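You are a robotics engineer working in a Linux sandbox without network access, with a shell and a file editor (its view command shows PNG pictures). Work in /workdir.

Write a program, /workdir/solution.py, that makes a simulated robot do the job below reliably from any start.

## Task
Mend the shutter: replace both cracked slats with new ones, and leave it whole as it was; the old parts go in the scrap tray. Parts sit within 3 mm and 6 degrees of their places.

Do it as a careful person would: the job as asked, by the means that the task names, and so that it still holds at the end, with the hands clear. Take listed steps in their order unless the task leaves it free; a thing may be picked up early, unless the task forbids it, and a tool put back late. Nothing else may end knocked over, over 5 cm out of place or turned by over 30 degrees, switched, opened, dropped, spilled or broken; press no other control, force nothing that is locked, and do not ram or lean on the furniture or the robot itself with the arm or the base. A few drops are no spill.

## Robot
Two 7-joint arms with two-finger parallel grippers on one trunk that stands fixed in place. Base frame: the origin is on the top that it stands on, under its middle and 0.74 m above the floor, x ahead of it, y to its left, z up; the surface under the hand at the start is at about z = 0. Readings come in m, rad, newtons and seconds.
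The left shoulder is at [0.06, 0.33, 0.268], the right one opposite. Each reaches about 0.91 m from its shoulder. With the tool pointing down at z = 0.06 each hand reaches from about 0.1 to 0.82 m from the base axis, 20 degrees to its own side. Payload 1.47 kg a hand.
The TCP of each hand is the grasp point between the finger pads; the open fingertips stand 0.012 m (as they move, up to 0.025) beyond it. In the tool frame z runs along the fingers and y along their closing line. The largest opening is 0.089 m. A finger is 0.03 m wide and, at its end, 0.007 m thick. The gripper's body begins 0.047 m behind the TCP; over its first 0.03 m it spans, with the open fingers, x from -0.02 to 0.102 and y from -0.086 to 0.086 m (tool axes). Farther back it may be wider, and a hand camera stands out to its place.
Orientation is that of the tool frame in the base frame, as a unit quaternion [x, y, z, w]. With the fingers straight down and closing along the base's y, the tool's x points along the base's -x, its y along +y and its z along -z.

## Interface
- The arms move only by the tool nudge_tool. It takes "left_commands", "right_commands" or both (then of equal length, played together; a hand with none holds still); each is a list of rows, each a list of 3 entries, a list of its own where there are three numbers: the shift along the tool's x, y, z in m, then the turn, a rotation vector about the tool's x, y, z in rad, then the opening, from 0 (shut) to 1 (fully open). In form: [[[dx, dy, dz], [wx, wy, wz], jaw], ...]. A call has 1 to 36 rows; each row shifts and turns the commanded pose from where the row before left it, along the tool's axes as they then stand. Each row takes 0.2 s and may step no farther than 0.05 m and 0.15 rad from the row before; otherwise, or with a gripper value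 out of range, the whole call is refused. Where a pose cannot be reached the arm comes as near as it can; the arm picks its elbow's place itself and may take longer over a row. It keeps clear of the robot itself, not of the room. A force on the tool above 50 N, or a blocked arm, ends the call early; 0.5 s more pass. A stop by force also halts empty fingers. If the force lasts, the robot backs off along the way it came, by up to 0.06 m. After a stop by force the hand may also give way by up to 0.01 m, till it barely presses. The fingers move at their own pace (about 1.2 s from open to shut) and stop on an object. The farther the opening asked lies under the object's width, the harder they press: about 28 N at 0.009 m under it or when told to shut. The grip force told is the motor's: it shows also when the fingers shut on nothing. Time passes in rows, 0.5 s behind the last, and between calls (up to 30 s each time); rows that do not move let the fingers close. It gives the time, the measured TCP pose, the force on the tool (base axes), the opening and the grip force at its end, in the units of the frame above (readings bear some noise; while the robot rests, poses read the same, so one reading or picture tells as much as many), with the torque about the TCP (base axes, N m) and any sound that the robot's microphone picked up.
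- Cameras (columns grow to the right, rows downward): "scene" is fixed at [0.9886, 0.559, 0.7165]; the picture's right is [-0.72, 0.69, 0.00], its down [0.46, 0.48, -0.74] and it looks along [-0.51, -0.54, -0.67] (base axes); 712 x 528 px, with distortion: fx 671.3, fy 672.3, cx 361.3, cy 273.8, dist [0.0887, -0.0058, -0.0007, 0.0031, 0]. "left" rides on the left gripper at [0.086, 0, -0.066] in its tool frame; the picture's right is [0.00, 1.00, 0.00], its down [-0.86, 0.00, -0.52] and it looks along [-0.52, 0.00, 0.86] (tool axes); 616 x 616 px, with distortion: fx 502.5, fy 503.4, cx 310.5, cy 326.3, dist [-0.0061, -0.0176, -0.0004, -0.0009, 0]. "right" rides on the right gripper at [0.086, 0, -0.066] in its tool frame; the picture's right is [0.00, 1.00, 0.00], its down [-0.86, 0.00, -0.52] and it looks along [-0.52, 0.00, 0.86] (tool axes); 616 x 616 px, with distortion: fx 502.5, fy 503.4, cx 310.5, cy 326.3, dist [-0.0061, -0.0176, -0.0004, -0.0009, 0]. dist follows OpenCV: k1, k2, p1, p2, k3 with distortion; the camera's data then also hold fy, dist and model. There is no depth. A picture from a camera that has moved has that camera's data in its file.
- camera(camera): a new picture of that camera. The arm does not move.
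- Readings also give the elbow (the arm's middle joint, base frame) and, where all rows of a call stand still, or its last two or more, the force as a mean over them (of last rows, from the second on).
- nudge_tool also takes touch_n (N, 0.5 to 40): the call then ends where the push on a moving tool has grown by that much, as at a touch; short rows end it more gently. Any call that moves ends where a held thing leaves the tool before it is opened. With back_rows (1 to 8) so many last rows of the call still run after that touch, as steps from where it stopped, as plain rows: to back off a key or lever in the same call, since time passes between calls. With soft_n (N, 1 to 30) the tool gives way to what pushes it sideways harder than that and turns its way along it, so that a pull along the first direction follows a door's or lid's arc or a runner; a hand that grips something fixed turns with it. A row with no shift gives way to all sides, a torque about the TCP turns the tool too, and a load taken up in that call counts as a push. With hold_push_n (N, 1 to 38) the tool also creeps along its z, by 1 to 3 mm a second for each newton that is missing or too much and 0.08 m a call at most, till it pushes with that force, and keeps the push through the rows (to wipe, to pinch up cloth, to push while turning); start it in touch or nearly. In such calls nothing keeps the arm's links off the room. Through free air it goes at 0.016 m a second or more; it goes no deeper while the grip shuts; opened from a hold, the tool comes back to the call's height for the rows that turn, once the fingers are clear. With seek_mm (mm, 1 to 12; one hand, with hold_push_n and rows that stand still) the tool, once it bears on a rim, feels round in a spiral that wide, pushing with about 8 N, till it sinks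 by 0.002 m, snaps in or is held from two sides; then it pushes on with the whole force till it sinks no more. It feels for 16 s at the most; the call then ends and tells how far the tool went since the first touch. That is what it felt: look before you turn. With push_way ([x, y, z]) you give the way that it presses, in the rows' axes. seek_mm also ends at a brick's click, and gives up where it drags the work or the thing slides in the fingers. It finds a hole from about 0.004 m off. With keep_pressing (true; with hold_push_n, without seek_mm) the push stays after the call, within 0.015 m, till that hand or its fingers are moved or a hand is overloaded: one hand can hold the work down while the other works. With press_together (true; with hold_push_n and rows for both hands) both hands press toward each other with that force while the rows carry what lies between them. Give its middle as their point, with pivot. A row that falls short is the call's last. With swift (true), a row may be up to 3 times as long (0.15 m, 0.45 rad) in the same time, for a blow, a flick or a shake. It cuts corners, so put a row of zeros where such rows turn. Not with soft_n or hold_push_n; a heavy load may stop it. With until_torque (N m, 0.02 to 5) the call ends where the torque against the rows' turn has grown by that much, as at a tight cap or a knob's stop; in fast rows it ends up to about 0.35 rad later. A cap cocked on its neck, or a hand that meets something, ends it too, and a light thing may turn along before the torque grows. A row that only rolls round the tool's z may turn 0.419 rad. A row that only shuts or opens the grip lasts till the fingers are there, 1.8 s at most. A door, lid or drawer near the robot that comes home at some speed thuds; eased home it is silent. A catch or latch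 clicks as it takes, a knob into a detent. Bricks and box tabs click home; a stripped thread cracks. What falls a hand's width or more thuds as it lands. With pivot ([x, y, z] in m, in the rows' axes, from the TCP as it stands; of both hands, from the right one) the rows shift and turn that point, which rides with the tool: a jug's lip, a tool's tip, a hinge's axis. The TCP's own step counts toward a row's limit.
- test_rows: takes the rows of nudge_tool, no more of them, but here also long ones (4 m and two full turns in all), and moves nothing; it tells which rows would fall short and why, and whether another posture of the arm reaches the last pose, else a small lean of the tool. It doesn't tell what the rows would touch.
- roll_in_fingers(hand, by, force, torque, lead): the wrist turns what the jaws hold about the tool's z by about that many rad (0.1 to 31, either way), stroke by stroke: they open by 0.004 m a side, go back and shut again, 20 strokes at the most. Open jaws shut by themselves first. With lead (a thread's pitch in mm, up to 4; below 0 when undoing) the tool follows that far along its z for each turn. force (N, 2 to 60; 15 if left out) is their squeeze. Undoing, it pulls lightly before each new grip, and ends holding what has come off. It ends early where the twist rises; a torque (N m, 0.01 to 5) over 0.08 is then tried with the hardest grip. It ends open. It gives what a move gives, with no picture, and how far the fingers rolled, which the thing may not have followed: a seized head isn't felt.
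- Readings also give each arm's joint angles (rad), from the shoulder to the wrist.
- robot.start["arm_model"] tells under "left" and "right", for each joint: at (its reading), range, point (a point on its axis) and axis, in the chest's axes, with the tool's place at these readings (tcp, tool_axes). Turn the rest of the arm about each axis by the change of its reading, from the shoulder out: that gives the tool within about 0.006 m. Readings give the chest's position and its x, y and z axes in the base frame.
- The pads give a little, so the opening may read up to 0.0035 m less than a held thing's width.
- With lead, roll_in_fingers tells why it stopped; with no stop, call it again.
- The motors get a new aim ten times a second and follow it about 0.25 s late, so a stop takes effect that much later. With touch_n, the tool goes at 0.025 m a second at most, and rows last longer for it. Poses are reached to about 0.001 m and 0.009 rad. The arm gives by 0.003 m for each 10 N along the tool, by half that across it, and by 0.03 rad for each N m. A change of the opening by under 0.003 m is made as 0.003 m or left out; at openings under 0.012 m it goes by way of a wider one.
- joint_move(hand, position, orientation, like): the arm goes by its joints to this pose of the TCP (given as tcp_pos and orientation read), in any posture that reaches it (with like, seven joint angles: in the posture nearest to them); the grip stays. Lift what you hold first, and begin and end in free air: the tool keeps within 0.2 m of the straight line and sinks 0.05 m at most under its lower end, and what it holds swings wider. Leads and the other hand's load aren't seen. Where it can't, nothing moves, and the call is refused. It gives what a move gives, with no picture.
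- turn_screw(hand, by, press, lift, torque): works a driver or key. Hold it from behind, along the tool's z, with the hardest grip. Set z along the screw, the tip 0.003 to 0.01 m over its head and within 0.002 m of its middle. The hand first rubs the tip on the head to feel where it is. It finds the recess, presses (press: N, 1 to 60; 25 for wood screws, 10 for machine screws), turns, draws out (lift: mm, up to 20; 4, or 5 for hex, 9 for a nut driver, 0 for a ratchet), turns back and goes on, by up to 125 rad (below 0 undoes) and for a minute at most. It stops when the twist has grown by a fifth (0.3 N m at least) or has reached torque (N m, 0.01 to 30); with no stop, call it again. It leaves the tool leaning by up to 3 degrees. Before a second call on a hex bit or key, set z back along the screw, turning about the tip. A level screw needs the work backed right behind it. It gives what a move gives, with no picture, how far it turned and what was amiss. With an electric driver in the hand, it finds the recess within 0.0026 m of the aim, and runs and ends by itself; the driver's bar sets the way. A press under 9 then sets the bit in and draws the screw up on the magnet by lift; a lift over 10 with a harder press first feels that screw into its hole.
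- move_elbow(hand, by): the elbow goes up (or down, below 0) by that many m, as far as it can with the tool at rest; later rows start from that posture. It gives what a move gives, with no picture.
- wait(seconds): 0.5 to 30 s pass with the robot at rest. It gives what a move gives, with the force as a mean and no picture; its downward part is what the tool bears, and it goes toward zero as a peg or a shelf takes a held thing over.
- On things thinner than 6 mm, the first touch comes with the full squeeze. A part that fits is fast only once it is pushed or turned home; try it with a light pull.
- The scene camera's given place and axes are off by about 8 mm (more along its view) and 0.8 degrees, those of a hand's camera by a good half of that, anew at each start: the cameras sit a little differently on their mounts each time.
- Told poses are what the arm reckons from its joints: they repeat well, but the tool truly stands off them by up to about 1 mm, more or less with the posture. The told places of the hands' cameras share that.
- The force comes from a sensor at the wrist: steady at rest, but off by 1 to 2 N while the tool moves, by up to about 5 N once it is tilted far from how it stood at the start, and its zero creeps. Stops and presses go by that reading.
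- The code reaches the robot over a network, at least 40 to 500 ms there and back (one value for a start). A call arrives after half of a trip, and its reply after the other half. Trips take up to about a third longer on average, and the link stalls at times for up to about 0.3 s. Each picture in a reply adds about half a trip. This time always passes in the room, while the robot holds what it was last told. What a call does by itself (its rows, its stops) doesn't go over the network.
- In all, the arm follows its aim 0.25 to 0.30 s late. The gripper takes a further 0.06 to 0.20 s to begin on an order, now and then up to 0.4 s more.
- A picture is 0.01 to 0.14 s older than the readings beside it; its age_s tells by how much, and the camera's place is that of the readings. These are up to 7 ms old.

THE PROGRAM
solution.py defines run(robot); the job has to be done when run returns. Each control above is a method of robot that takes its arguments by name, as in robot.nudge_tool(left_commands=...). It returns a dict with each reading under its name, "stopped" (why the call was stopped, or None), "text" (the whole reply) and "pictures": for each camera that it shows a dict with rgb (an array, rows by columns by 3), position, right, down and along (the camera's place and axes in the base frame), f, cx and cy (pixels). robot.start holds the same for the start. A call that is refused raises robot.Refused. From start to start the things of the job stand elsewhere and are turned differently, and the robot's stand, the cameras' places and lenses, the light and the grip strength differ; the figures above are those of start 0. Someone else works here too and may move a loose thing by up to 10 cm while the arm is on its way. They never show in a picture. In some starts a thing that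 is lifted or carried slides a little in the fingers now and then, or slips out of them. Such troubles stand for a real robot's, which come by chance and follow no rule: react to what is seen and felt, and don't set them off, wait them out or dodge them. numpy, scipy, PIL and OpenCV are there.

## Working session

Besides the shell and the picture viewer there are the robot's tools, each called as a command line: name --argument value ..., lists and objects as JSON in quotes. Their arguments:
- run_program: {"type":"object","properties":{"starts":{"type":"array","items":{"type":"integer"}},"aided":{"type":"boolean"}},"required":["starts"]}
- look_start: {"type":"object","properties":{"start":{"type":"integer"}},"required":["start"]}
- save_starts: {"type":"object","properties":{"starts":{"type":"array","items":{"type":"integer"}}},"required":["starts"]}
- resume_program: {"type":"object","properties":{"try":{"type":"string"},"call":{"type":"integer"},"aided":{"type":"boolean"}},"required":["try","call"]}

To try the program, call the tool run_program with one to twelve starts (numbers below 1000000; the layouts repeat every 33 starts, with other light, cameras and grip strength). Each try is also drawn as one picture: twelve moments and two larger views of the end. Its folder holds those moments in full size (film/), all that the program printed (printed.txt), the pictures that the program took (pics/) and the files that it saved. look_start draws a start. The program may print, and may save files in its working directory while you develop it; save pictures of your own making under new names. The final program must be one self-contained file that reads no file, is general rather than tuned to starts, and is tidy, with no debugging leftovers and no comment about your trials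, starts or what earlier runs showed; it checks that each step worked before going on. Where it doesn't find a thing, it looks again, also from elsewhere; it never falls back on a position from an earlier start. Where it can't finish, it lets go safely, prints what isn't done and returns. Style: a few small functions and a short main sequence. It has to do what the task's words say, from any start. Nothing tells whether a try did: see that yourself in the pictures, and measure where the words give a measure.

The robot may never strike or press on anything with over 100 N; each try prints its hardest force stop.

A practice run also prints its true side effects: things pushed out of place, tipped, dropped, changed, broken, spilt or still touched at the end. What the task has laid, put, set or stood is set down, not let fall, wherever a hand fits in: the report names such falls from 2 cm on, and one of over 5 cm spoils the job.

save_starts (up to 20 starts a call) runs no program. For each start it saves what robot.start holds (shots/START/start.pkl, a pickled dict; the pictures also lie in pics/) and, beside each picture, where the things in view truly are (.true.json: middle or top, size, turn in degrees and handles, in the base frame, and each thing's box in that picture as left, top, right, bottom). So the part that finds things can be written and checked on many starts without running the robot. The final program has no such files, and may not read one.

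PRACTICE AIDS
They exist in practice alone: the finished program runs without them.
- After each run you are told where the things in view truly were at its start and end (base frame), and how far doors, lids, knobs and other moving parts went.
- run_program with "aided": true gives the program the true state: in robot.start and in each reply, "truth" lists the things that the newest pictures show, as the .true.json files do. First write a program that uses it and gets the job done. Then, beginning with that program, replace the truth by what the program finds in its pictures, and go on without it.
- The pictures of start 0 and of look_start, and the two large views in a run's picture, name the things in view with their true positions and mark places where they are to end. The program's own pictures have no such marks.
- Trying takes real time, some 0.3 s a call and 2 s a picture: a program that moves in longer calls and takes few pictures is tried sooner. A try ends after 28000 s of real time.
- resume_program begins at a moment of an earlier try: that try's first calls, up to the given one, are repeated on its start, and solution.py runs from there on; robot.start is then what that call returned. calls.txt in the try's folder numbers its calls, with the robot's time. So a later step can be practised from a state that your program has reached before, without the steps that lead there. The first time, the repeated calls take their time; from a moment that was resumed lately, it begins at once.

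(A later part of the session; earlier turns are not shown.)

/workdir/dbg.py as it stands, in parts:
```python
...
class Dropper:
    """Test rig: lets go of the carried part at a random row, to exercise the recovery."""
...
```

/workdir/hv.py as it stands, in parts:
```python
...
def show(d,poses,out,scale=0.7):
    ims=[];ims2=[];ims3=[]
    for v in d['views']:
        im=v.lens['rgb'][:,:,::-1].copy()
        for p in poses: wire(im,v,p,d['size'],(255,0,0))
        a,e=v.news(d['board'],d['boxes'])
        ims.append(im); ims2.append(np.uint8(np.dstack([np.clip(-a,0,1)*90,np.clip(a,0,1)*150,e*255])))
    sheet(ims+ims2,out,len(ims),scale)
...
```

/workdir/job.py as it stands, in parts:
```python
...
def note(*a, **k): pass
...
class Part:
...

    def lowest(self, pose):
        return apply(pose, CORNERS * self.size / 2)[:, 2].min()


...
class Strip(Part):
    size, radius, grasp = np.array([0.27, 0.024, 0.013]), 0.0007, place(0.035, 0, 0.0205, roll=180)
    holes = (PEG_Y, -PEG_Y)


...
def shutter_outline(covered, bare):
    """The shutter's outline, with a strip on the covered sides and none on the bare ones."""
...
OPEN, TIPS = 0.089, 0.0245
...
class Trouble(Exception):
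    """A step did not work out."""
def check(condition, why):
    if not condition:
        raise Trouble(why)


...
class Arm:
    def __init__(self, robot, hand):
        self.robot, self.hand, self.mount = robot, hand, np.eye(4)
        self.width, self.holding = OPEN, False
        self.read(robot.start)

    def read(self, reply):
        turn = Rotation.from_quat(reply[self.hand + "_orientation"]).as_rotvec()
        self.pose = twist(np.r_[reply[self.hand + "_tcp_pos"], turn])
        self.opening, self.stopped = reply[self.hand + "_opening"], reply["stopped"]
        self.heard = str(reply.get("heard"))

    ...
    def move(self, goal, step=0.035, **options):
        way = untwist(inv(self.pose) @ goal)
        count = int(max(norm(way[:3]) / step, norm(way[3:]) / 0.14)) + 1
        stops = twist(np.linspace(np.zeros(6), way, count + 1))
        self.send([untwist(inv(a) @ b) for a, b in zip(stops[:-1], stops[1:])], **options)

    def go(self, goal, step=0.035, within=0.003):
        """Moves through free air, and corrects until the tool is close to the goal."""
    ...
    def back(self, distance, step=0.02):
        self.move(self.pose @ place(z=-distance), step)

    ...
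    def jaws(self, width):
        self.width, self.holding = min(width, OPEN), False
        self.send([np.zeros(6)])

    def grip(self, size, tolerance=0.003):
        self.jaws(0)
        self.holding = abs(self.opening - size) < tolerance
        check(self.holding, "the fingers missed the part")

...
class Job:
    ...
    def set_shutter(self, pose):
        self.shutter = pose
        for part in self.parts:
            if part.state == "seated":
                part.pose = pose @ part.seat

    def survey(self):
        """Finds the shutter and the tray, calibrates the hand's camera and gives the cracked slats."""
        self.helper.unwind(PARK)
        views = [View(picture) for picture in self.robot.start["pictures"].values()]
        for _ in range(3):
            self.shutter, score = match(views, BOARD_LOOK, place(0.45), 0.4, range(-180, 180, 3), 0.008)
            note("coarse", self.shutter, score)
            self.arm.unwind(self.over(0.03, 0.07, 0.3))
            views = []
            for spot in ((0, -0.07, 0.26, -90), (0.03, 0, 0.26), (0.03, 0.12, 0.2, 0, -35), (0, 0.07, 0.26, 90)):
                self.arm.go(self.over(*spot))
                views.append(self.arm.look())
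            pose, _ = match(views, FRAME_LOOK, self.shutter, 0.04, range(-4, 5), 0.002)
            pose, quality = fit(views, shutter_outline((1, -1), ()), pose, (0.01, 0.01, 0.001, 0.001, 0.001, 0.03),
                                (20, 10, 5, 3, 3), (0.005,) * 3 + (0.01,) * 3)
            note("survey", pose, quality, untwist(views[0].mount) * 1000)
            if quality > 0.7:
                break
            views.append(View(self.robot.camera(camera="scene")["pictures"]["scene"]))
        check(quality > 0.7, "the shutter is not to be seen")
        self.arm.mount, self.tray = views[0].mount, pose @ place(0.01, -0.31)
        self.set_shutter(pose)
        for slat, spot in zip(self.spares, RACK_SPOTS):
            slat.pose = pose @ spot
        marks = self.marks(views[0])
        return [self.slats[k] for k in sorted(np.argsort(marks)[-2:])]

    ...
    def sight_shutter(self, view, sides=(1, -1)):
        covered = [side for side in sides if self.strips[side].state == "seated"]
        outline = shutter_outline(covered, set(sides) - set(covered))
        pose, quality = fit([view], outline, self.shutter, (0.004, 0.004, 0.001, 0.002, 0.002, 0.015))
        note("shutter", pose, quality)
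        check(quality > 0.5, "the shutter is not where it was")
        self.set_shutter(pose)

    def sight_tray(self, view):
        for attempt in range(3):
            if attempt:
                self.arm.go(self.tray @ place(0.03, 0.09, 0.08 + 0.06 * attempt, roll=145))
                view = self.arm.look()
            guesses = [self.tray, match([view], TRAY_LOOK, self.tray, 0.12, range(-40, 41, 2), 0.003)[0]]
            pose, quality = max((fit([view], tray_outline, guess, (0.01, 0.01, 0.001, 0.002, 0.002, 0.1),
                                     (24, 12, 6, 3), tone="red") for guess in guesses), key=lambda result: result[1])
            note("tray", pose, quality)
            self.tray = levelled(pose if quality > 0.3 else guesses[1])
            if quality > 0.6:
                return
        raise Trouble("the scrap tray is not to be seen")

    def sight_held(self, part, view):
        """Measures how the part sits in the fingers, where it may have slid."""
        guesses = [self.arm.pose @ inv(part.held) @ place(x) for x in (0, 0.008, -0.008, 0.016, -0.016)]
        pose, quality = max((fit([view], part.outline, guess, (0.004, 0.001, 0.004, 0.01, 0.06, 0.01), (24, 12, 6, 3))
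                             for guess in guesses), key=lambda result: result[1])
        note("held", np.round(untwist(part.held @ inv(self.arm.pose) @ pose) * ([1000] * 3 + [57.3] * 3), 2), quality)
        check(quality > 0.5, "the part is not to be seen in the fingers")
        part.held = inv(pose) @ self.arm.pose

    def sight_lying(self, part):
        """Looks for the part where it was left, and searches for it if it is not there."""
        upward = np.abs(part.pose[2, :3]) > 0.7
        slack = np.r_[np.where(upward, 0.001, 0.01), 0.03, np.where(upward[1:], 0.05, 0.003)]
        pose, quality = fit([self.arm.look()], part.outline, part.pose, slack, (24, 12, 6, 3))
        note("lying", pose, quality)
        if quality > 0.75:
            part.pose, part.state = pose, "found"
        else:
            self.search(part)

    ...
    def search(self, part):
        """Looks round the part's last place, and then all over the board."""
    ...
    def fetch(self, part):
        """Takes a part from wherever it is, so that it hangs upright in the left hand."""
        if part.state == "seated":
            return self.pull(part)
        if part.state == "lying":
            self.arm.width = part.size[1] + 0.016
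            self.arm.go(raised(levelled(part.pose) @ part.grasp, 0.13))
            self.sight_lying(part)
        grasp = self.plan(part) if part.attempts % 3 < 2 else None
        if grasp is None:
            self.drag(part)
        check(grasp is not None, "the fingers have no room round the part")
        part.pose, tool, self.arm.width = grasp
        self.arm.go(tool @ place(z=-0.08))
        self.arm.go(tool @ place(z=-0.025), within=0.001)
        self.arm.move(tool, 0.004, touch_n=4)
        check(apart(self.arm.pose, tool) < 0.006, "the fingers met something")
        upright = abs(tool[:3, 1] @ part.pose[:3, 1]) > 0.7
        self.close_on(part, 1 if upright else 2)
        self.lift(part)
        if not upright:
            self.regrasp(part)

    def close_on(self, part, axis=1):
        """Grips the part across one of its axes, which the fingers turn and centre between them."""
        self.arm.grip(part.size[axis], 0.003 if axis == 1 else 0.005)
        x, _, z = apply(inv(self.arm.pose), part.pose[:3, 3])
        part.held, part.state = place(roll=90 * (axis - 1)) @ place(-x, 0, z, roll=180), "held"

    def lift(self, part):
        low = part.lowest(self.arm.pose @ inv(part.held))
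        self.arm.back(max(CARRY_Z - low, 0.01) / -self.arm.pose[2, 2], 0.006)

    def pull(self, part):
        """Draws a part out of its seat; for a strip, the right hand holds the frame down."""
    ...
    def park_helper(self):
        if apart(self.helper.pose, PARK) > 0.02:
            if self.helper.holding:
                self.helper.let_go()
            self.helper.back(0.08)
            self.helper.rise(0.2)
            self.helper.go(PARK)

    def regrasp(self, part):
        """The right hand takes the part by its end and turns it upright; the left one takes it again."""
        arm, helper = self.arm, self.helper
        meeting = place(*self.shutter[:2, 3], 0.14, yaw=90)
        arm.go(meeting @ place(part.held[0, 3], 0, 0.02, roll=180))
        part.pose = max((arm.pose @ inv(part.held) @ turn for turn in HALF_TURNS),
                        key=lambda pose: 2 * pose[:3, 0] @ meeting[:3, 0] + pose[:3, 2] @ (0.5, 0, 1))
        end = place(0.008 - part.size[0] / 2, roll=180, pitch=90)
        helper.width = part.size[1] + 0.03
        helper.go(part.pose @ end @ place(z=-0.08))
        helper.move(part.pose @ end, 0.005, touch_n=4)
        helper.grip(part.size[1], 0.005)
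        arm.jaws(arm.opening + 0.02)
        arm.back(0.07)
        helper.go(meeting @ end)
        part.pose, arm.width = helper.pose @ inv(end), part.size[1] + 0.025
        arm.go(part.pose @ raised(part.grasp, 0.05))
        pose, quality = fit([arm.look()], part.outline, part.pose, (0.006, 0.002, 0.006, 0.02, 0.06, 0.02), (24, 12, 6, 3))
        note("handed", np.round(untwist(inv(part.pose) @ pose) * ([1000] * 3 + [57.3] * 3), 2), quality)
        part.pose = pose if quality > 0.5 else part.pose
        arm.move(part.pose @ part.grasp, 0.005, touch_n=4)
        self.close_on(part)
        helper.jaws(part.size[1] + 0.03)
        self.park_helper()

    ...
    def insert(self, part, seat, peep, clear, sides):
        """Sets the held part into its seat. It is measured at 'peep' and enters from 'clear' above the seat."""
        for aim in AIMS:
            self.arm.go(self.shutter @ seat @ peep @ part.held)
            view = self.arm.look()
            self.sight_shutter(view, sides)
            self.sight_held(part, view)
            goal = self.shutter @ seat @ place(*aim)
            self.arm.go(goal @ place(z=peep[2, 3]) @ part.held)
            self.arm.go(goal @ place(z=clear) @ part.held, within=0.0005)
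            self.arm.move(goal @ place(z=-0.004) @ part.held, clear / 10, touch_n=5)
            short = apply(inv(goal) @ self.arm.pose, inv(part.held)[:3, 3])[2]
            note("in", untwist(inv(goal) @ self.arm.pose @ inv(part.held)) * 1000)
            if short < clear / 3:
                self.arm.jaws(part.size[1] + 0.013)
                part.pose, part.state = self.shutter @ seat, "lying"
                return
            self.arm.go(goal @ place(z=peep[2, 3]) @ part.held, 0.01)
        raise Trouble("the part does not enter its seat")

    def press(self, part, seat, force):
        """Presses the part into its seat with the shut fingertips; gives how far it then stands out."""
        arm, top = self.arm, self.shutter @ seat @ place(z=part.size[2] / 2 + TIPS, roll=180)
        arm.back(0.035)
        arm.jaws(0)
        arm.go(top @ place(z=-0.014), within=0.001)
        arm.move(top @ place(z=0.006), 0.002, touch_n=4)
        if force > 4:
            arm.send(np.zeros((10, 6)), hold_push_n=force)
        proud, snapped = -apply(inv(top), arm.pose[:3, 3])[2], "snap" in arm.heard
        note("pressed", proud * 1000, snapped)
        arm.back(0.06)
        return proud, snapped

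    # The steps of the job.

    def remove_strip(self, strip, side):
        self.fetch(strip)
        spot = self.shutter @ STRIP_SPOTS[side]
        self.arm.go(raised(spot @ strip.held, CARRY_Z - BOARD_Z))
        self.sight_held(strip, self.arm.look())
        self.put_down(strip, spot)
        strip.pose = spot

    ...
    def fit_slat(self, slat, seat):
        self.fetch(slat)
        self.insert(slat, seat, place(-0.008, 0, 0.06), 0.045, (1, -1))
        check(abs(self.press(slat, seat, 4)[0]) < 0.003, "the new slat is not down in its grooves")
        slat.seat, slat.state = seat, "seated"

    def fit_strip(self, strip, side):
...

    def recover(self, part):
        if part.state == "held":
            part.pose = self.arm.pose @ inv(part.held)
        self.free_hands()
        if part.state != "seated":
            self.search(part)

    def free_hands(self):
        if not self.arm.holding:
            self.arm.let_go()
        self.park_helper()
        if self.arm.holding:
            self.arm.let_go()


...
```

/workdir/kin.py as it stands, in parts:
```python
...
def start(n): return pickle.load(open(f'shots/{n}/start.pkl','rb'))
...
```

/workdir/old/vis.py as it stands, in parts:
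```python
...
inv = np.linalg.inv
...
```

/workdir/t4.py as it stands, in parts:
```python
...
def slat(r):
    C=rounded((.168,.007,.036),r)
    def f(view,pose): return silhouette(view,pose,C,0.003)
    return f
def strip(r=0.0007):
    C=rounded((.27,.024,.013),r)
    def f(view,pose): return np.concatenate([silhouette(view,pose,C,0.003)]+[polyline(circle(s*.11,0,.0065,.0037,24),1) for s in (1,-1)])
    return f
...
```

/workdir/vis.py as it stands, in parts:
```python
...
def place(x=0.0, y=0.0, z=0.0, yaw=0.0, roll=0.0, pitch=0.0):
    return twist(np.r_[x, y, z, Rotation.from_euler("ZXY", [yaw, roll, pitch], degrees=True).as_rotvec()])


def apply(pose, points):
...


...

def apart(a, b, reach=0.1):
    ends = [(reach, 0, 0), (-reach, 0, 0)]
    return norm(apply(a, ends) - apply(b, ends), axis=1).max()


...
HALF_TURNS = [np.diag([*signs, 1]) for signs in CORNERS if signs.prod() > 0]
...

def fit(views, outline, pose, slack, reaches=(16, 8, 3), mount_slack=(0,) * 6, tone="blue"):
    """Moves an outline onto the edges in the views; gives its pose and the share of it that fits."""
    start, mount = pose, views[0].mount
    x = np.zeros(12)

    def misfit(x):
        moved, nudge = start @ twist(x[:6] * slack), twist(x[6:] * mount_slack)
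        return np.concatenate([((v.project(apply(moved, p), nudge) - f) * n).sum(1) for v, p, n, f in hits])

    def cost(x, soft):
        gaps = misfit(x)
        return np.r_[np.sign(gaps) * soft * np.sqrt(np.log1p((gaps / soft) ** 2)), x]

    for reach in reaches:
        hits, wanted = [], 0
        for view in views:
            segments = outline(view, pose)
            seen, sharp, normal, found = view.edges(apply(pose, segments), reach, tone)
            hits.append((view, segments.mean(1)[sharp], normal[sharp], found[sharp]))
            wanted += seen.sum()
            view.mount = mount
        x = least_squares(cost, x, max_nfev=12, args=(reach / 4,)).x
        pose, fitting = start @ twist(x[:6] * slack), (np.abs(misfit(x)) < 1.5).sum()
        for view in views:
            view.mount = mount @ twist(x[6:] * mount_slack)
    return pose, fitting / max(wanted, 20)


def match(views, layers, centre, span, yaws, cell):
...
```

View /workdir/v/h.png

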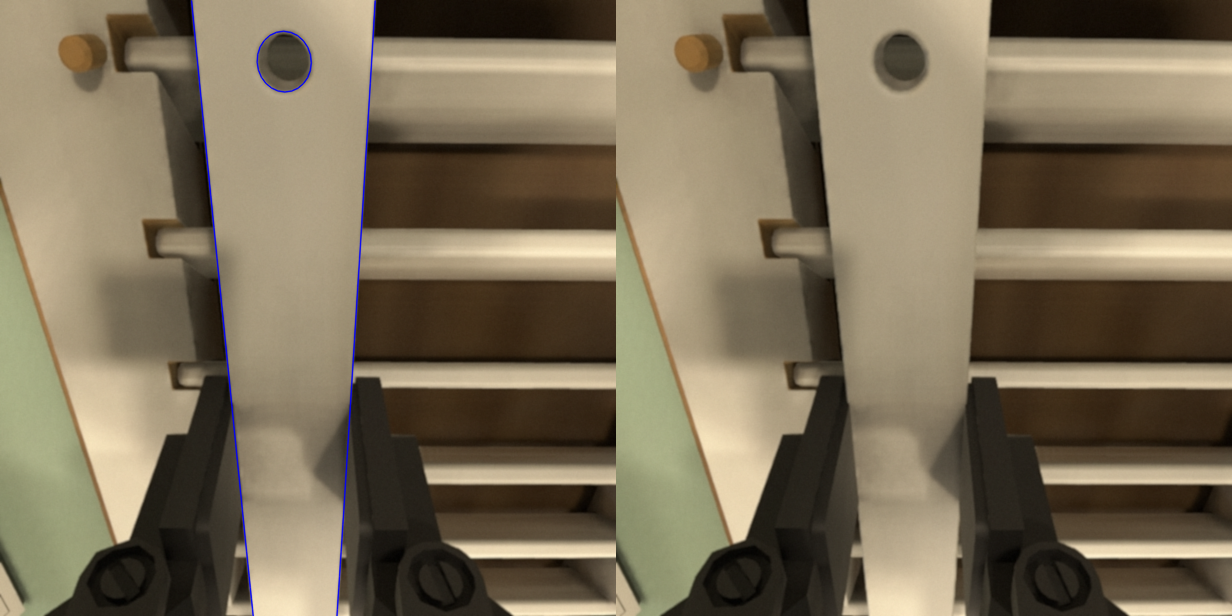

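```bash
cd /workdir && python - <<'EOF'
s=open('vis.py').read()
s=s.replace('''def fit(views, outline, pose, slack, reaches=(16, 8, 3), mount_slack=(0,) * 6, tone="blue"):
    """Moves an outline onto the edges in the views; gives its pose and the share of it that fits."""
''','''def refine(views, outline, pose, slack, reaches=(24, 12, 6, 3), mount_slack=(0,) * 6, tone="blue"):
    """Moves an outline onto the edges in the views; gives its pose and how many of its pieces fit and show."""
''')
s=s.replace('''    return pose, fitting / max(wanted, 20)

''','''    return pose, fitting, wanted


def fit(views, outline, guesses, slack, **options):
    """Refines each guessed pose; gives the best one and the share of the outline that fits there."""
    pose, fitting, wanted = max((refine(views, outline, guess, slack, **options) for guess in guesses),
                                key=lambda result: result[1])
    return pose, fitting / max(wanted, 20)

''')
open('vis.py','w').write(s)
s=open('job.py').read()
def rep(a,b):
    global s
    assert s.count(a)==1,(s.count(a),a)
    s=s.replace(a,b)
rep('''shutter_outline((1, -1), ()), pose, (0.01, 0.01, 0.001, 0.001, 0.001, 0.03),
                                (20, 10, 5, 3, 3), (0.005,) * 3 + (0.01,) * 3)''','''shutter_outline((1, -1), ()), [pose], (0.01, 0.01, 0.001, 0.001, 0.001, 0.03),
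                                reaches=(20, 10, 5, 3, 3), mount_slack=(0.005,) * 3 + (0.01,) * 3)''')
rep('''fit([view], outline, self.shutter, (0.004, 0.004, 0.001, 0.002, 0.002, 0.015))''','''fit([view], outline, [self.shutter], (0.004, 0.004, 0.001, 0.002, 0.002, 0.015),
                            reaches=(16, 8, 3))''')
rep('''max((fit([view], tray_outline, guess, (0.01, 0.01, 0.001, 0.002, 0.002, 0.1),
                                     (24, 12, 6, 3), tone="red") for guess in guesses), key=lambda result: result[1])''','''fit([view], tray_outline, guesses, (0.01, 0.01, 0.001, 0.002, 0.002, 0.1), tone="red")''')
rep('''max((fit([view], part.outline, guess, (0.004, 0.001, 0.004, 0.01, 0.06, 0.01), (24, 12, 6, 3))
                             for guess in guesses), key=lambda result: result[1])''','''fit([view], part.outline, guesses, (0.004, 0.001, 0.004, 0.01, 0.06, 0.01))''')
rep("part.outline, part.pose, slack, (24, 12, 6, 3))","part.outline, [part.pose], slack)")
rep("part.outline, part.pose, (0.006, 0.002, 0.006, 0.02, 0.06, 0.02), (24, 12, 6, 3))","part.outline, [part.pose], (0.006, 0.002, 0.006, 0.02, 0.06, 0.02))")
rep("place(0.035, 0, 0.0205, roll=180)","place(0.04, 0, 0.0205, roll=180)")
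rep('''        self.heard = str(reply.get("heard"))''','''        self.heard += str(reply.get("heard", ""))''')
rep("self.width, self.holding = OPEN, False\n","self.width, self.holding, self.heard = OPEN, False, \"\"\n")
old=s[s.index('    def press(self'):s.index('    # The steps of the job.')]
rep(old,'''    def press(self, part, force):
        """Presses a seated part home with the shut fingertips; gives how far it then stands out."""
        arm, top = self.arm, part.pose @ place(z=part.size[2] / 2 + TIPS, roll=180)
        arm.back(0.035)
        arm.jaws(0)
        arm.go(top @ place(z=-0.014), within=0.0015)
        arm.move(top @ place(z=0.006), 0.002, touch_n=4)
        if force:
            arm.move(arm.pose @ place(z=0.02), 0.001, touch_n=force)
        proud = -apply(inv(top), arm.pose[:3, 3])[2]
        note("pressed", proud * 1000, arm.heard)
        arm.back(0.06)
        return proud

''')
rep('''                part.pose, part.state = self.shutter @ seat, "lying"
''','''                part.seat, part.pose, part.state = seat, self.shutter @ seat, "seated"
''')
rep('''        check(abs(self.press(slat, seat, 4)[0]) < 0.003, "the new slat is not down in its grooves")
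        slat.seat, slat.state = seat, "seated"
''','''        check(abs(self.press(slat, 0)) < 0.003, "the new slat is not down in its grooves")
''')
rep('''        self.fetch(strip)
        self.insert(strip, strip.seat, place(0, 0.04 * side, 0.02), 0.013, (side,))
        check(any(self.press(strip, strip.seat, force)[1] for force in (28, 36)), "the strip did not snap home")
        strip.state = "seated"
''','''        if strip.state == "held":
            self.remove_strip(strip, side)
        self.fetch(strip)
        self.insert(strip, strip.seat, place(0, 0.04 * side, 0.02), 0.013, (side,))
        self.arm.heard = ""
        for force in (27, 35):
            self.press(strip, force)
            if "snap" in self.arm.heard:
                return
        raise Trouble("the strip did not snap home")
''')
rep('''        if part.state == "seated":
            return self.pull(part)
''','''        if part.state == "held":
            return self.lift(part)
        if part.state == "seated":
            return self.pull(part)
''')
rep('''        self.arm.grip(part.size[axis], 0.003 if axis == 1 else 0.005)
''','''        part.state = "lost"
        self.arm.grip(part.size[axis], 0.003 if axis == 1 else 0.005)
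''')
rep('''        part.pose, part.state = pose, "found"

    # Handling''','''        seated = part.seat is not None and apart(self.shutter @ part.seat, facing(pose, self.shutter @ part.seat)) < 0.005
        part.pose, part.state = (self.shutter @ part.seat, "seated") if seated else (pose, "found")

    # Handling''')
old=s[s.index('    def recover(self'):s.index('    def free_hands(self')]
rep(old,'''    def recover(self, part):
        if part.state == "held" and self.arm.holding and part.upright():
            return self.park_helper()
        if part.state == "held":
            part.pose = self.arm.pose @ inv(part.held)
        self.free_hands()
        if part.state != "seated":
            self.search(part)

''')
rep('''    def lowest(self, pose):''','''    def upright(self):
        """Whether the fingers hold the part the way that it has to be set in."""
        return abs(self.held[1, 1]) > 0.7

    def lowest(self, pose):''')
rep('''        upright = abs(tool[:3, 1] @ part.pose[:3, 1]) > 0.7
        self.close_on(part, 1 if upright else 2)
        self.lift(part)
        if not upright:
''','''        self.close_on(part, 1 if abs(tool[:3, 1] @ part.pose[:3, 1]) > 0.7 else 2)
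        self.lift(part)
        if not part.upright():
''')
open('job.py','w').write(s)
s=open('vis.py').read()
rep('''def apart(''','''def facing(pose, other):
    """A box's pose, turned over as needed to come nearest to the other pose."""
    return max((pose @ turn for turn in HALF_TURNS), key=lambda turned: np.trace(inv(other) @ turned))


def apart(''')
open('vis.py','w').write(s)
EOF
cat > solution.py <<'EOF'
import sys; sys.path.insert(0,'/workdir')
import job, dbg
job.note=dbg.note; job.dump=dbg.dump
def run(robot):
    seed=int(abs(robot.start['left_tcp_pos'][0]*1e4+robot.start['right_tcp_pos'][1]*1e6))+int(robot.start['pictures']['scene']['rgb'].sum())
    job.run(dbg.Spy(robot, dbg.Dropper(seed,0.15,2)))
EOF
cp solution.py dropsolution.py; python -c "import job"
```

```text
(no output)
```

run_program --starts '[2,4,6,7]' --aided true

```text
start 2: the program ran to its end; ended at 301 s after 189 calls; force stops 0; side effects: none; picture: runs/014_start2/film.png
truly, at the start (base frame, m): shutter slat middle [0.485, -0.09, 0.03], turned 90.0 degrees; shutter slat middle [0.485, -0.05, 0.03], turned 90.0 degrees; shutter slat middle [0.495, 0.28, 0.032], turned -174.0 degrees; shutter slat middle [0.495, 0.34, 0.032], turned -174.0 degrees; shutter slat middle [0.485, 0.07, 0.03], turned 90.0 degrees; shutter slat middle [0.485, 0.11, 0.03], turned 90.0 degrees; cover strip middle [0.574, 0.01, 0.053], turned 90.0 degrees; cover strip middle [0.396, 0.01, 0.053], turned 90.0 degrees; cracked slat middle [0.485, -0.01, 0.03], turned 90.0 degrees; cracked slat middle [0.485, 0.03, 0.03], turned 90.0 degrees; scrap tray top [0.495, -0.3, 0.014], turned 90.0 degrees; shutter frame middle [0.483, 0.01, 0.033], turned 90.0 degrees; scrap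 tray middle [0.495, -0.3, 0.023], turned 90.0 degrees; shutter work board middle [0.505, 0.01, 0.014], turned 90.0 degrees; shutter leaflet middle [0.188, 0.057, 0.133], turned 89.0 degrees
truly, at the end (base frame, m): shutter slat middle [0.486, -0.091, 0.029], turned 90.0 degrees; shutter slat middle [0.486, -0.051, 0.029], turned 90.0 degrees; shutter slat middle [0.485, 0.029, 0.029], turned 90.0 degrees; shutter slat middle [0.486, -0.011, 0.029], turned 90.0 degrees; shutter slat middle [0.486, 0.069, 0.029], turned 90.0 degrees; shutter slat middle [0.486, 0.109, 0.029], turned 90.0 degrees; cover strip middle [0.575, 0.01, 0.053], turned 90.0 degrees; cover strip middle [0.397, 0.01, 0.053], turned 90.0 degrees; cracked slat middle [0.493, -0.334, 0.018], turned 90.0 degrees; cracked slat middle [0.492, -0.283, 0.018], turned 91.0 degrees; scrap tray top [0.495, -0.301, 0.014], turned 90.0 degrees; shutter frame middle [0.484, 0.01, 0.033], turned 90.0 degrees; shutter work board middle [0.505, 0.01, 0.014], turned 90.0 degrees; scrap tray middle [0.495, -0.301, 0.023], turned 90.0 degrees; shutter leaflet middle [0.188, 0.057, 0.133], turned 89.0 degrees

start 4: the program ran to its end; ended at 299 s after 208 calls; force stops 0; side effects: none; picture: runs/014_start4/film.png
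truly, at the start (base frame, m): shutter slat middle [0.485, -0.09, 0.03], turned 90.0 degrees; shutter slat middle [0.485, -0.05, 0.03], turned 90.0 degrees; shutter slat middle [0.495, 0.28, 0.032], turned -174.0 degrees; shutter slat middle [0.495, 0.34, 0.032], turned -174.0 degrees; shutter slat middle [0.485, 0.07, 0.03], turned 90.0 degrees; shutter slat middle [0.485, 0.11, 0.03], turned 90.0 degrees; cover strip middle [0.574, 0.01, 0.053], turned 90.0 degrees; cover strip middle [0.396, 0.01, 0.053], turned 90.0 degrees; cracked slat middle [0.485, -0.01, 0.03], turned 90.0 degrees; cracked slat middle [0.485, 0.03, 0.03], turned 90.0 degrees; scrap tray top [0.495, -0.3, 0.014], turned 90.0 degrees; shutter leaflet middle [0.189, 0.014, 0.133], turned 84.0 degrees; shutter frame middle [0.483, 0.01, 0.033], turned 90.0 degrees; shutter work board middle [0.505, 0.01, 0.014], turned 90.0 degrees; scrap tray middle [0.495, -0.3, 0.023], turned 90.0 degrees
truly, at the end (base frame, m): shutter slat middle [0.501, -0.076, 0.036], turned 102.0 degrees; shutter slat middle [0.496, -0.037, 0.036], turned 102.0 degrees; shutter slat middle [0.485, 0.052, 0.052], turned -58.0 degrees; shutter slat middle [0.491, 0.003, 0.036], turned 102.0 degrees; shutter slat middle [0.481, 0.082, 0.036], turned 102.0 degrees; shutter slat middle [0.476, 0.122, 0.036], turned 102.0 degrees; cover strip middle [0.627, 0.017, 0.017], turned 90.0 degrees; cover strip middle [0.49, 0.229, 0.017], turned 1.0 degrees; cracked slat middle [0.487, -0.324, 0.018], turned 90.0 degrees; cracked slat middle [0.486, -0.273, 0.018], turned 91.0 degrees; scrap tray top [0.488, -0.292, 0.014], turned 91.0 degrees; shutter frame middle [0.487, 0.023, 0.039], turned 97.0 degrees; shutter work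 board middle [0.493, 0.019, 0.014], turned 91.0 degrees; shutter leaflet middle [0.189, 0.014, 0.133], turned 84.0 degrees; scrap tray middle [0.488, -0.292, 0.023], turned 91.0 degrees
NOT DONE: the shutter is not where it was

start 6: the program ran to its end; ended at 334 s after 179 calls; force stops 3, the hardest at 50 N; side effects: shutter leaflet is still touched; shutter cracked1 was dropped, not set down; picture: runs/014_start6/film.png
truly, at the start (base frame, m): shutter slat middle [0.485, -0.04, 0.03], turned 90.0 degrees; shutter slat middle [0.485, 0.0, 0.03], turned 90.0 degrees; shutter slat middle [0.495, 0.33, 0.032], turned -174.0 degrees; shutter slat middle [0.495, 0.39, 0.032], turned -174.0 degrees; shutter slat middle [0.485, 0.12, 0.03], turned 90.0 degrees; shutter slat middle [0.485, 0.16, 0.03], turned 90.0 degrees; cover strip middle [0.574, 0.06, 0.053], turned 90.0 degrees; cover strip middle [0.396, 0.06, 0.053], turned 90.0 degrees; cracked slat middle [0.485, 0.04, 0.03], turned 90.0 degrees; cracked slat middle [0.485, 0.08, 0.03], turned 90.0 degrees; scrap tray top [0.495, -0.25, 0.014], turned 90.0 degrees; shutter leaflet middle [0.229, -0.023, 0.133], turned 90.0 degrees; shutter frame middle [0.483, 0.06, 0.033], turned 90.0 degrees; shutter work board middle [0.505, 0.06, 0.014], turned 90.0 degrees; scrap tray middle [0.495, -0.25, 0.023], turned 90.0 degrees
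truly, at the end (base frame, m): shutter slat middle [0.485, -0.04, 0.029], turned 90.0 degrees; shutter slat middle [0.485, 0.0, 0.029], turned 90.0 degrees; shutter slat middle [0.495, 0.33, 0.032], turned 158.0 degrees; shutter slat middle [0.495, 0.39, 0.032], turned 158.0 degrees; shutter slat middle [0.485, 0.12, 0.029], turned 90.0 degrees; shutter slat middle [0.485, 0.16, 0.029], turned 90.0 degrees; cover strip middle [0.64, 0.061, 0.017], turned 90.0 degrees; cover strip middle [0.504, 0.27, 0.017], turned 0.0 degrees; cracked slat middle [0.216, -0.292, 0.004], turned 147.0 degrees; cracked slat middle [0.485, 0.08, 0.029], turned 90.0 degrees; shutter leaflet middle [0.141, -0.018, 0.133], turned 80.0 degrees; shutter frame middle [0.483, 0.06, 0.033], turned 90.0 degrees
NOT DONE: the left hand was stopped

start 7: the program ran to its end; ended at 492 s after 337 calls; force stops 0; side effects: none; picture: runs/014_start7/film.png
truly, at the start (base frame, m): shutter slat middle [0.485, -0.04, 0.03], turned 90.0 degrees; shutter slat middle [0.485, 0.0, 0.03], turned 90.0 degrees; shutter slat middle [0.495, 0.33, 0.032], turned -174.0 degrees; shutter slat middle [0.495, 0.39, 0.032], turned -174.0 degrees; shutter slat middle [0.485, 0.12, 0.03], turned 90.0 degrees; shutter slat middle [0.485, 0.16, 0.03], turned 90.0 degrees; cover strip middle [0.574, 0.06, 0.053], turned 90.0 degrees; cover strip middle [0.396, 0.06, 0.053], turned 90.0 degrees; cracked slat middle [0.485, 0.04, 0.03], turned 90.0 degrees; cracked slat middle [0.485, 0.08, 0.03], turned 90.0 degrees; scrap tray top [0.495, -0.25, 0.014], turned 90.0 degrees; scrap tray middle [0.495, -0.25, 0.023], turned 90.0 degrees; shutter frame middle [0.483, 0.06, 0.033], turned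 90.0 degrees; shutter work board middle [0.505, 0.06, 0.014], turned 90.0 degrees; shutter leaflet middle [0.216, 0.054, 0.133], turned 87.0 degrees
truly, at the end (base frame, m): shutter slat middle [0.486, -0.041, 0.029], turned 90.0 degrees; shutter slat middle [0.485, -0.001, 0.029], turned 90.0 degrees; shutter slat middle [0.485, 0.079, 0.029], turned 90.0 degrees; shutter slat middle [0.485, 0.039, 0.029], turned 90.0 degrees; shutter slat middle [0.486, 0.119, 0.029], turned 90.0 degrees; shutter slat middle [0.486, 0.159, 0.029], turned 90.0 degrees; cover strip middle [0.575, 0.059, 0.053], turned 90.0 degrees; cover strip middle [0.397, 0.06, 0.053], turned 90.0 degrees; cracked slat middle [0.494, -0.285, 0.018], turned 90.0 degrees; cracked slat middle [0.494, -0.232, 0.018], turned 91.0 degrees; scrap tray top [0.496, -0.251, 0.014], turned 90.0 degrees; shutter frame middle [0.483, 0.06, 0.033], turned 90.0 degrees; shutter work board middle [0.505, 0.06, 0.014], turned 90.0 degrees; shutter leaflet middle [0.216, 0.054, 0.133], turned 87.0 degrees; scrap tray middle [0.496, -0.251, 0.023], turned 90.0 degrees
```

```bash
cd /workdir && cat > ev <<'EOF'
#!/bin/bash
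# events around drops
for d in /workdir/runs/$1; do echo "== $(basename $d)"; awk '
/TRUE/ {t=$0; if (pend>0) print; next}
/DROP|TROUBLE|left the tool/ {pend=3}
/DROP|TROUBLE|# scan|# plan|# handed|# in |STOP [^T]|drag|regrasp/ { if ($0 ~ /# scan/ && t) {print t; t=""}; print; next}
{pend--}' $d/log.txt | sed 's/, /,/g; s/  */ /g; s/\[ /[/g' | cut -c1-${2:-150}; done
EOF
chmod +x ev; ./ev '014_start[246]'
```

```text
== 014_start2
 # plan -1.600 [0. 0. -0. -0. -0. -0.] 0.023
 # in [0.0596 0.2071 2.8102 -4.6609 0.0479 2.8996]
 # plan -1.600 [-0. 0. 0. 0. -0. 0.] 0.023
 # in [-0.009 -0.5417 1.879 0.6405 3.6912 -1.0301]
 # plan -1.600 [-0. 0. 1.3 -0. 0. 0. ] 0.040
 # in [0.3162 0.4694 0.4477 0.4518 -11.2934 -3.2373]
 # plan -1.600 [0. -0. 1.3 0. -0. 0. ] 0.040
 # in [-0.441 -0.2286 2.5569 -3.1488 -0.3168 0.6042]
== 014_start4
 # plan -1.600 [0. 0. 0. 0. 0. -0.] 0.023
 # in [-0.3258 -0.1117 2.5373 -0.1807 -1.2009 3.5304]
 # plan -1.600 [0. -0. 0. 0. -0. 0.] 0.023
 DROP fit_slat>insert>go 0 of 1
117 l t=177 fit_slat>insert>go p=[0.4978,0.0834,0.1064] f=[0.0,-0.2,-0.1] o=0.0 STOP the held thing left the tool
 TRUE shutter slat [0.486,0.063,0.05] yaw 84.0 tilt 0 [0.046,0.053]
 # TROUBLE the part slipped out of the fingers
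 TRUE shutter slat [0.486,0.063,0.05] yaw 84.0 tilt 0 [0.046,0.053]
 # scan [0.4865 0.0641 0.0484] ypr=[-10.81 -87.83 -5.38] 0.677
 # plan 2.400 [-0. 22.2 22. 90. 0. -0. ] 0.052
135 l t=202 fit_slat>fetch>regrasp>go p=[0.4851,0.0304,0.1605] f=[-0.1,-0.2,-0.2] o=0.0359 
136 r t=206 fit_slat>fetch>regrasp>go p=[0.4849,-0.1465,0.1355] f=[0.9,-0.5,-0.4] o=0.0366 
137 r t=210 fit_slat>fetch>regrasp p=[0.4856,-0.0655,0.138] f=[0.8,-0.6,-0.4] o=0.0366 
138 r t=212 fit_slat>fetch>regrasp>grip>jaws p=[0.4854,-0.0652,0.1382] f=[0.3,-0.5,-0.4] o=0.007 
139 l t=213 fit_slat>fetch>regrasp>jaws p=[0.4848,0.0309,0.1597] f=[0.1,-0.5,0.5] o=0.0559 
140 l t=215 fit_slat>fetch>regrasp>back p=[0.4845,0.0303,0.2295] f=[0.1,-0.3,0.1] o=0.0559 
141 r t=218 fit_slat>fetch>regrasp>go p=[0.4853,-0.0651,0.1396] f=[0.8,-0.4,-0.7] o=0.0067 
142 l t=219 fit_slat>fetch>regrasp>go p=[0.4865,0.031,0.212] f=[-0.5,-0.4,-0.3] o=0.0318 
143 PIC left fit_slat>fetch>regrasp>look
 # handed [3.61 -0.38 1.95 0.41 -0.2 -0.12] 0.831
144 l t=222 fit_slat>fetch>regrasp p=[0.4856,0.0346,0.1629] f=[-0.1,0.0,0.2] o=0.0318 
145 l t=223 fit_slat>fetch>regrasp>close_on>grip>jaws p=[0.4857,0.0348,0.1627] f=[0.5,-0.6,-0.2] o=0.007 
146 r t=225 fit_slat>fetch>regrasp>jaws p=[0.4854,-0.0654,0.1395] f=[0.7,-0.3,-0.3] o=0.0366 
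147 r t=226 fit_slat>fetch>regrasp>park_helper>back p=[0.4853,-0.1454,0.1398] f=[0.9,-0.4,0.0] o=0.0366 
148 r t=227 fit_slat>fetch>regrasp>park_helper>rise p=[0.4852,-0.1458,0.1997] f=[1.0,-0.4,-0.5] o=0.0366 
149 r t=230 fit_slat>fetch>regrasp>park_helper>go p=[0.38,-0.4998,0.3306] f=[0.2,0.1,0.0] o=0.0366 
 DROP fit_slat>insert>go 0 of 1
155 l t=240 fit_slat>insert>go p=[0.508,0.0856,0.1084] f=[0.1,-0.1,0.0] o=0.0 STOP the held thing left the tool
 TRUE shutter slat [0.484,0.03,0.029] yaw -90.0 tilt 126 [0.013,0.046]
 # TROUBLE the part slipped out of the fingers
 TRUE shutter slat [0.484,0.03,0.029] yaw -90.0 tilt 126 [0.013,0.046]
 # scan [0.4851 0.0314 0.0287] ypr=[-0.2 -32.7 -0.37] 1.083
165 l t=253 fit_slat>fetch>drag>go p=[0.4841,0.0357,0.1231] f=[0.0,-0.5,0.1] o=0.0 
166 l t=254 fit_slat>fetch>drag>go p=[0.4847,0.0357,0.0781] f=[0.3,-0.3,0.3] o=0.0 
167 l t=256 fit_slat>fetch>drag p=[0.4853,0.0349,0.0689] f=[-0.1,-0.4,0.7] o=0.0 STOP TOUCH
168 l t=259 fit_slat>fetch>drag p=[0.4858,0.0605,0.0566] f=[0.1,-0.1,-0.1] o=0.0 
169 l t=260 fit_slat>fetch>drag>rise p=[0.485,0.0599,0.1498] f=[-0.2,-0.2,-0.3] o=0.0 
 # TROUBLE the fingers have no room round the part
 # scan [0.4855 0.0325 0.0268] ypr=[0.36 -28.58 0.53] 1.109
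 # plan -1.600 [-0. 0. -0. -0. -0. 0.] 0.023
 # TROUBLE the shutter is not where it was
 TRUE shutter slat [0.507,-0.069,0.037] yaw 102.0 tilt 53 [0.016,0.058]
 TRUE shutter slat [0.501,-0.029,0.037] yaw 102.0 tilt 53 [0.016,0.057]
 TRUE shutter slat [0.479,0.07,0.08] yaw -52.0 tilt 123 [0.037,0.124]
 TRUE shutter slat [0.495,0.01,0.036] yaw 102.0 tilt 53 [0.016,0.057]
 TRUE shutter slat [0.483,0.09,0.036] yaw 102.0 tilt 53 [0.015,0.056]
 TRUE shutter slat [0.477,0.129,0.036] yaw 102.0 tilt 53 [0.015,0.056]
 TRUE shutter frame [0.49,0.03,0.039] yaw 99.0 tilt 3 [0.01,0.069]
 TRUE shutter slat [0.508,-0.073,0.036] yaw 103.0 tilt 54 [0.015,0.058]
 TRUE shutter slat [0.502,-0.033,0.036] yaw 103.0 tilt 54 [0.015,0.058]
 TRUE shutter slat [0.495,0.006,0.036] yaw 103.0 tilt 54 [0.015,0.058]
 TRUE shutter slat [0.483,0.085,0.036] yaw 103.0 tilt 54 [0.015,0.058]
 TRUE shutter slat [0.477,0.125,0.036] yaw 103.0 tilt 54 [0.015,0.058]
 TRUE shutter frame [0.49,0.026,0.039] yaw 99.0 tilt 3 [0.01,0.069]
 # TROUBLE the shutter is not where it was
 TRUE shutter slat [0.503,-0.076,0.037] yaw 102.0 tilt 53 [0.016,0.057]
 TRUE shutter slat [0.498,-0.037,0.036] yaw 102.0 tilt 53 [0.016,0.057]
 TRUE shutter slat [0.48,0.063,0.078] yaw -52.0 tilt 124 [0.034,0.121]
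 TRUE shutter slat [0.493,0.003,0.036] yaw 102.0 tilt 53 [0.016,0.057]
 TRUE shutter slat [0.482,0.082,0.036] yaw 102.0 tilt 53 [0.015,0.056]
 TRUE shutter slat [0.476,0.122,0.035] yaw 102.0 tilt 53 [0.015,0.056]
 TRUE shutter frame [0.488,0.023,0.039] yaw 98.0 tilt 3 [0.01,0.069]
 TRUE shutter slat [0.482,0.059,0.07] yaw -52.0 tilt 125 [0.027,0.113]
 # TROUBLE the shutter is not where it was
 TRUE shutter slat [0.481,0.066,0.08] yaw -52.0 tilt 125 [0.037,0.123]
 # TROUBLE the shutter is not where it was
 # TROUBLE the shutter is not where it was
 TRUE cover strip [0.627,0.017,0.017] yaw 90.0 tilt 3 [0.01,0.025]
 TRUE shutter slat [0.485,0.052,0.052] yaw -58.0 tilt 126 [0.015,0.089]
== 014_start6
 DROP scrap_slat>go 4 of 7
 69 l t=130 scrap_slat>go p=[0.5156,-0.1324,0.1251] f=[-0.1,-0.5,-0.3] o=0.0 STOP the held thing left the tool
 TRUE cracked slat [0.496,-0.143,0.014] yaw 91.0 tilt 0 [0.01,0.017]
 # TROUBLE the part slipped out of the fingers
 TRUE cracked slat [0.496,-0.143,0.014] yaw 91.0 tilt 0 [0.01,0.017]
 # scan [0.495 -0.1417 0.013 ] ypr=[-12.01 -86.78 -13.83] 1.693
 # plan 4.881 [-0. 23.2 22. 90. -0. -0. ] 0.042
 # TROUBLE the fingers met something
 # scan [0.4953 -0.142 0.0125] ypr=[160.46 88.36 -158.89] 1.659
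 93 l t=166 scrap_slat>fetch>drag>go p=[0.4948,-0.1385,0.1073] f=[0.4,-0.2,0.3] o=0.0063 
 94 l t=167 scrap_slat>fetch>drag>go p=[0.4953,-0.1372,0.0609] f=[1.1,0.3,0.6] o=0.0 
 95 l t=169 scrap_slat>fetch>drag p=[0.4952,-0.1382,0.0411] f=[0.3,0.0,0.9] o=0.0 STOP TOUCH
 96 l t=173 scrap_slat>fetch>drag p=[0.4941,-0.1223,0.0411] f=[5.3,-14.2,0.0] o=0.0 
 97 l t=175 scrap_slat>fetch>drag>rise p=[0.4954,-0.1144,0.1458] f=[0.7,-0.3,-0.2] o=0.0 
 # TROUBLE the fingers have no room round the part
 TRUE scrap tray [0.495,-0.253,0.023] yaw 89.0 tilt 0 [0.01,0.035]
 # scan [0.4837 -0.1541 0.012 ] ypr=[-125.84 -89.15 -134.82] 1.689
 # plan 3.900 [0. 24.3 22. 90. 0. 0. ] 0.046
112 l t=202 scrap_slat>fetch>regrasp>go p=[0.4836,0.0815,0.1595] f=[0.2,-0.2,-0.1] o=0.0359 
113 r t=206 scrap_slat>fetch>regrasp>go p=[0.484,-0.095,0.1339] f=[0.7,2.5,0.9] o=0.0367 
114 r t=211 scrap_slat>fetch>regrasp p=[0.4834,-0.0147,0.1357] f=[0.7,2.8,0.9] o=0.0367 
115 r t=212 scrap_slat>fetch>regrasp>grip>jaws p=[0.4833,-0.0144,0.1355] f=[1.0,3.3,2.1] o=0.0071 
116 l t=214 scrap_slat>fetch>regrasp>jaws p=[0.4836,0.0814,0.1597] f=[0.2,-0.3,0.0] o=0.0556 
117 l t=216 scrap_slat>fetch>regrasp>back p=[0.4835,0.0816,0.23] f=[0.6,-0.1,0.0] o=0.0556 
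118 r t=219 scrap_slat>fetch>regrasp>go p=[0.4847,-0.0149,0.1399] f=[0.9,2.8,0.7] o=0.0067 
119 l t=220 scrap_slat>fetch>regrasp>go p=[0.4849,0.0812,0.2112] f=[0.4,-0.3,0.0] o=0.0315 
120 PIC left scrap_slat>fetch>regrasp>look
 # handed [1.68 0.17 3.56 0.06 -1.65 0.22] 0.776
121 l t=224 scrap_slat>fetch>regrasp p=[0.4842,0.0819,0.1663] f=[0.3,0.0,0.4] o=0.0315 
122 l t=226 scrap_slat>fetch>regrasp>close_on>grip>jaws p=[0.4843,0.082,0.1665] f=[0.4,0.1,0.5] o=0.0071 
123 r t=227 scrap_slat>fetch>regrasp>jaws p=[0.4848,-0.015,0.1399] f=[0.7,2.7,0.8] o=0.0367 
124 r t=229 scrap_slat>fetch>regrasp>park_helper>back p=[0.4844,-0.0946,0.1398] f=[0.5,3.0,1.1] o=0.0367 
125 r t=230 scrap_slat>fetch>regrasp>park_helper>rise p=[0.4842,-0.0951,0.1998] f=[0.6,2.7,1.4] o=0.0367 
126 r t=234 scrap_slat>fetch>regrasp>park_helper>go p=[0.3793,-0.5011,0.3279] f=[-0.5,0.4,0.3] o=0.0367 
 DROP scrap_slat>go 11 of 12
127 l t=240 scrap_slat>go p=[0.5159,-0.1316,0.1251] f=[0.4,-0.5,-0.1] o=0.0 STOP the held thing left the tool
 TRUE cracked slat [0.503,-0.172,0.014] yaw 90.0 tilt 0 [0.01,0.017]
 # TROUBLE the part slipped out of the fingers
 TRUE cracked slat [0.503,-0.172,0.014] yaw 90.0 tilt 0 [0.01,0.017]
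 # scan [0.5021 -0.1717 0.0115] ypr=[-53.45 89.43 53.89] 1.588
 # plan 4.316 [0. 23.3 22. 90. 0. -0. ] 0.052
143 l t=273 scrap_slat>fetch>regrasp>go p=[0.4837,0.0817,0.159] f=[0.3,-0.3,-1.3] o=0.0389 
144 r t=278 scrap_slat>fetch>regrasp>go p=[0.4857,-0.0959,0.1312] f=[0.8,2.9,1.0] o=0.0367 
145 r t=279 scrap_slat>fetch>regrasp>go p=[0.4834,-0.094,0.1333] f=[1.0,2.8,1.5] o=0.0367 
146 r t=283 scrap_slat>fetch>regrasp p=[0.4829,-0.0136,0.1335] f=[0.7,2.8,1.2] o=0.0367 
147 r t=284 scrap_slat>fetch>regrasp>grip>jaws p=[0.4778,-0.0122,0.1322] f=[-9.1,2.2,2.0] o=0.0067 
148 l t=288 scrap_slat>fetch>regrasp>jaws p=[0.4948,0.0838,0.164] f=[0.5,-0.5,0.3] o=0.0584 
149 l t=289 scrap_slat>fetch>regrasp>back p=[0.4826,0.0825,0.2303] f=[0.3,-0.3,0.2] o=0.0584 
150 r t=293 scrap_slat>fetch>regrasp>go p=[0.4891,-0.0166,0.1415] f=[0.1,2.8,0.9] o=0.0067 
151 r t=294 scrap_slat>fetch>regrasp>go p=[0.4839,-0.015,0.1397] f=[0.6,2.4,0.5] o=0.0067 
152 l t=295 scrap_slat>fetch>regrasp>go p=[0.4849,0.0813,0.2111] f=[0.2,-0.2,0.1] o=0.0323 
153 PIC left scrap_slat>fetch>regrasp>look
 # handed [1.27 0.67 -0.08 -0.06 0.99 0.58] 0.919
154 l t=299 scrap_slat>fetch>regrasp p=[0.4841,0.0815,0.1702] f=[-0.6,-0.7,0.8] o=0.0323 STOP TOUCH
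155 l t=301 scrap_slat>fetch>regrasp>close_on>grip>jaws p=[0.4836,0.0823,0.1701] f=[-0.6,0.1,0.5] o=0.0071 
156 r t=302 scrap_slat>fetch>regrasp>jaws p=[0.4837,-0.0146,0.1389] f=[0.5,2.8,1.0] o=0.0367 
157 r t=304 scrap_slat>fetch>regrasp>park_helper>back p=[0.4835,-0.0943,0.1387] f=[0.8,3.2,0.8] o=0.0367 
158 r t=306 scrap_slat>fetch>regrasp>park_helper>rise p=[0.4837,-0.0951,0.2005] f=[0.8,2.8,1.1] o=0.0367 
159 r t=309 scrap_slat>fetch>regrasp>park_helper>go p=[0.3801,-0.5,0.3305] f=[0.0,0.2,0.1] o=0.0367 
 # TROUBLE the scrap tray is not to be seen
 TRUE cracked slat [0.197,-0.173,0.182] yaw -38.0 tilt 125 [0.162,0.202]
167 l t=323 scrap_slat>go p=[0.187,-0.2086,0.1526] f=[1.3,0.5,1.1] o=0.0067 STOP stopped in row 5 (left hand): the force on the tool passed its limit 
 TRUE cracked slat [0.186,-0.237,0.124] yaw -48.0 tilt 124 [0.104,0.144]
 TRUE shutter leaflet [0.14,-0.025,0.133] yaw 83.0 tilt 0 [0.0,0.265]
 # TROUBLE the left hand was stopped
 TRUE cracked slat [0.181,-0.233,0.134] yaw -48.0 tilt 124 [0.114,0.154]
169 l t=326 scrap_slat>go p=[0.1892,-0.2218,0.1434] f=[0.5,0.0,0.1] o=0.0071 STOP stopped in row 3 (left hand): the force on the tool passed its limit
 TRUE cracked slat [0.186,-0.25,0.116] yaw -58.0 tilt 123 [0.091,0.142]
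 # TROUBLE the left hand was stopped
 TRUE cracked slat [0.182,-0.245,0.125] yaw -57.0 tilt 123 [0.1,0.151]
171 l t=328 scrap_slat>go p=[0.194,-0.2298,0.1328] f=[3.1,3.3,1.1] o=0.0071 STOP stopped in row 2 (left hand): the force on the tool passed its limit 
 TRUE cracked slat [0.19,-0.257,0.109] yaw -73.0 tilt 125 [0.074,0.145]
 TRUE shutter leaflet [0.141,-0.022,0.133] yaw 82.0 tilt 0 [0.0,0.265]
 # TROUBLE the left hand was stopped
 TRUE cracked slat [0.191,-0.258,0.106] yaw -72.0 tilt 125 [0.07,0.141]
 TRUE cracked slat [0.216,-0.292,0.004] yaw 147.0 tilt 0 [0.0,0.007]
```

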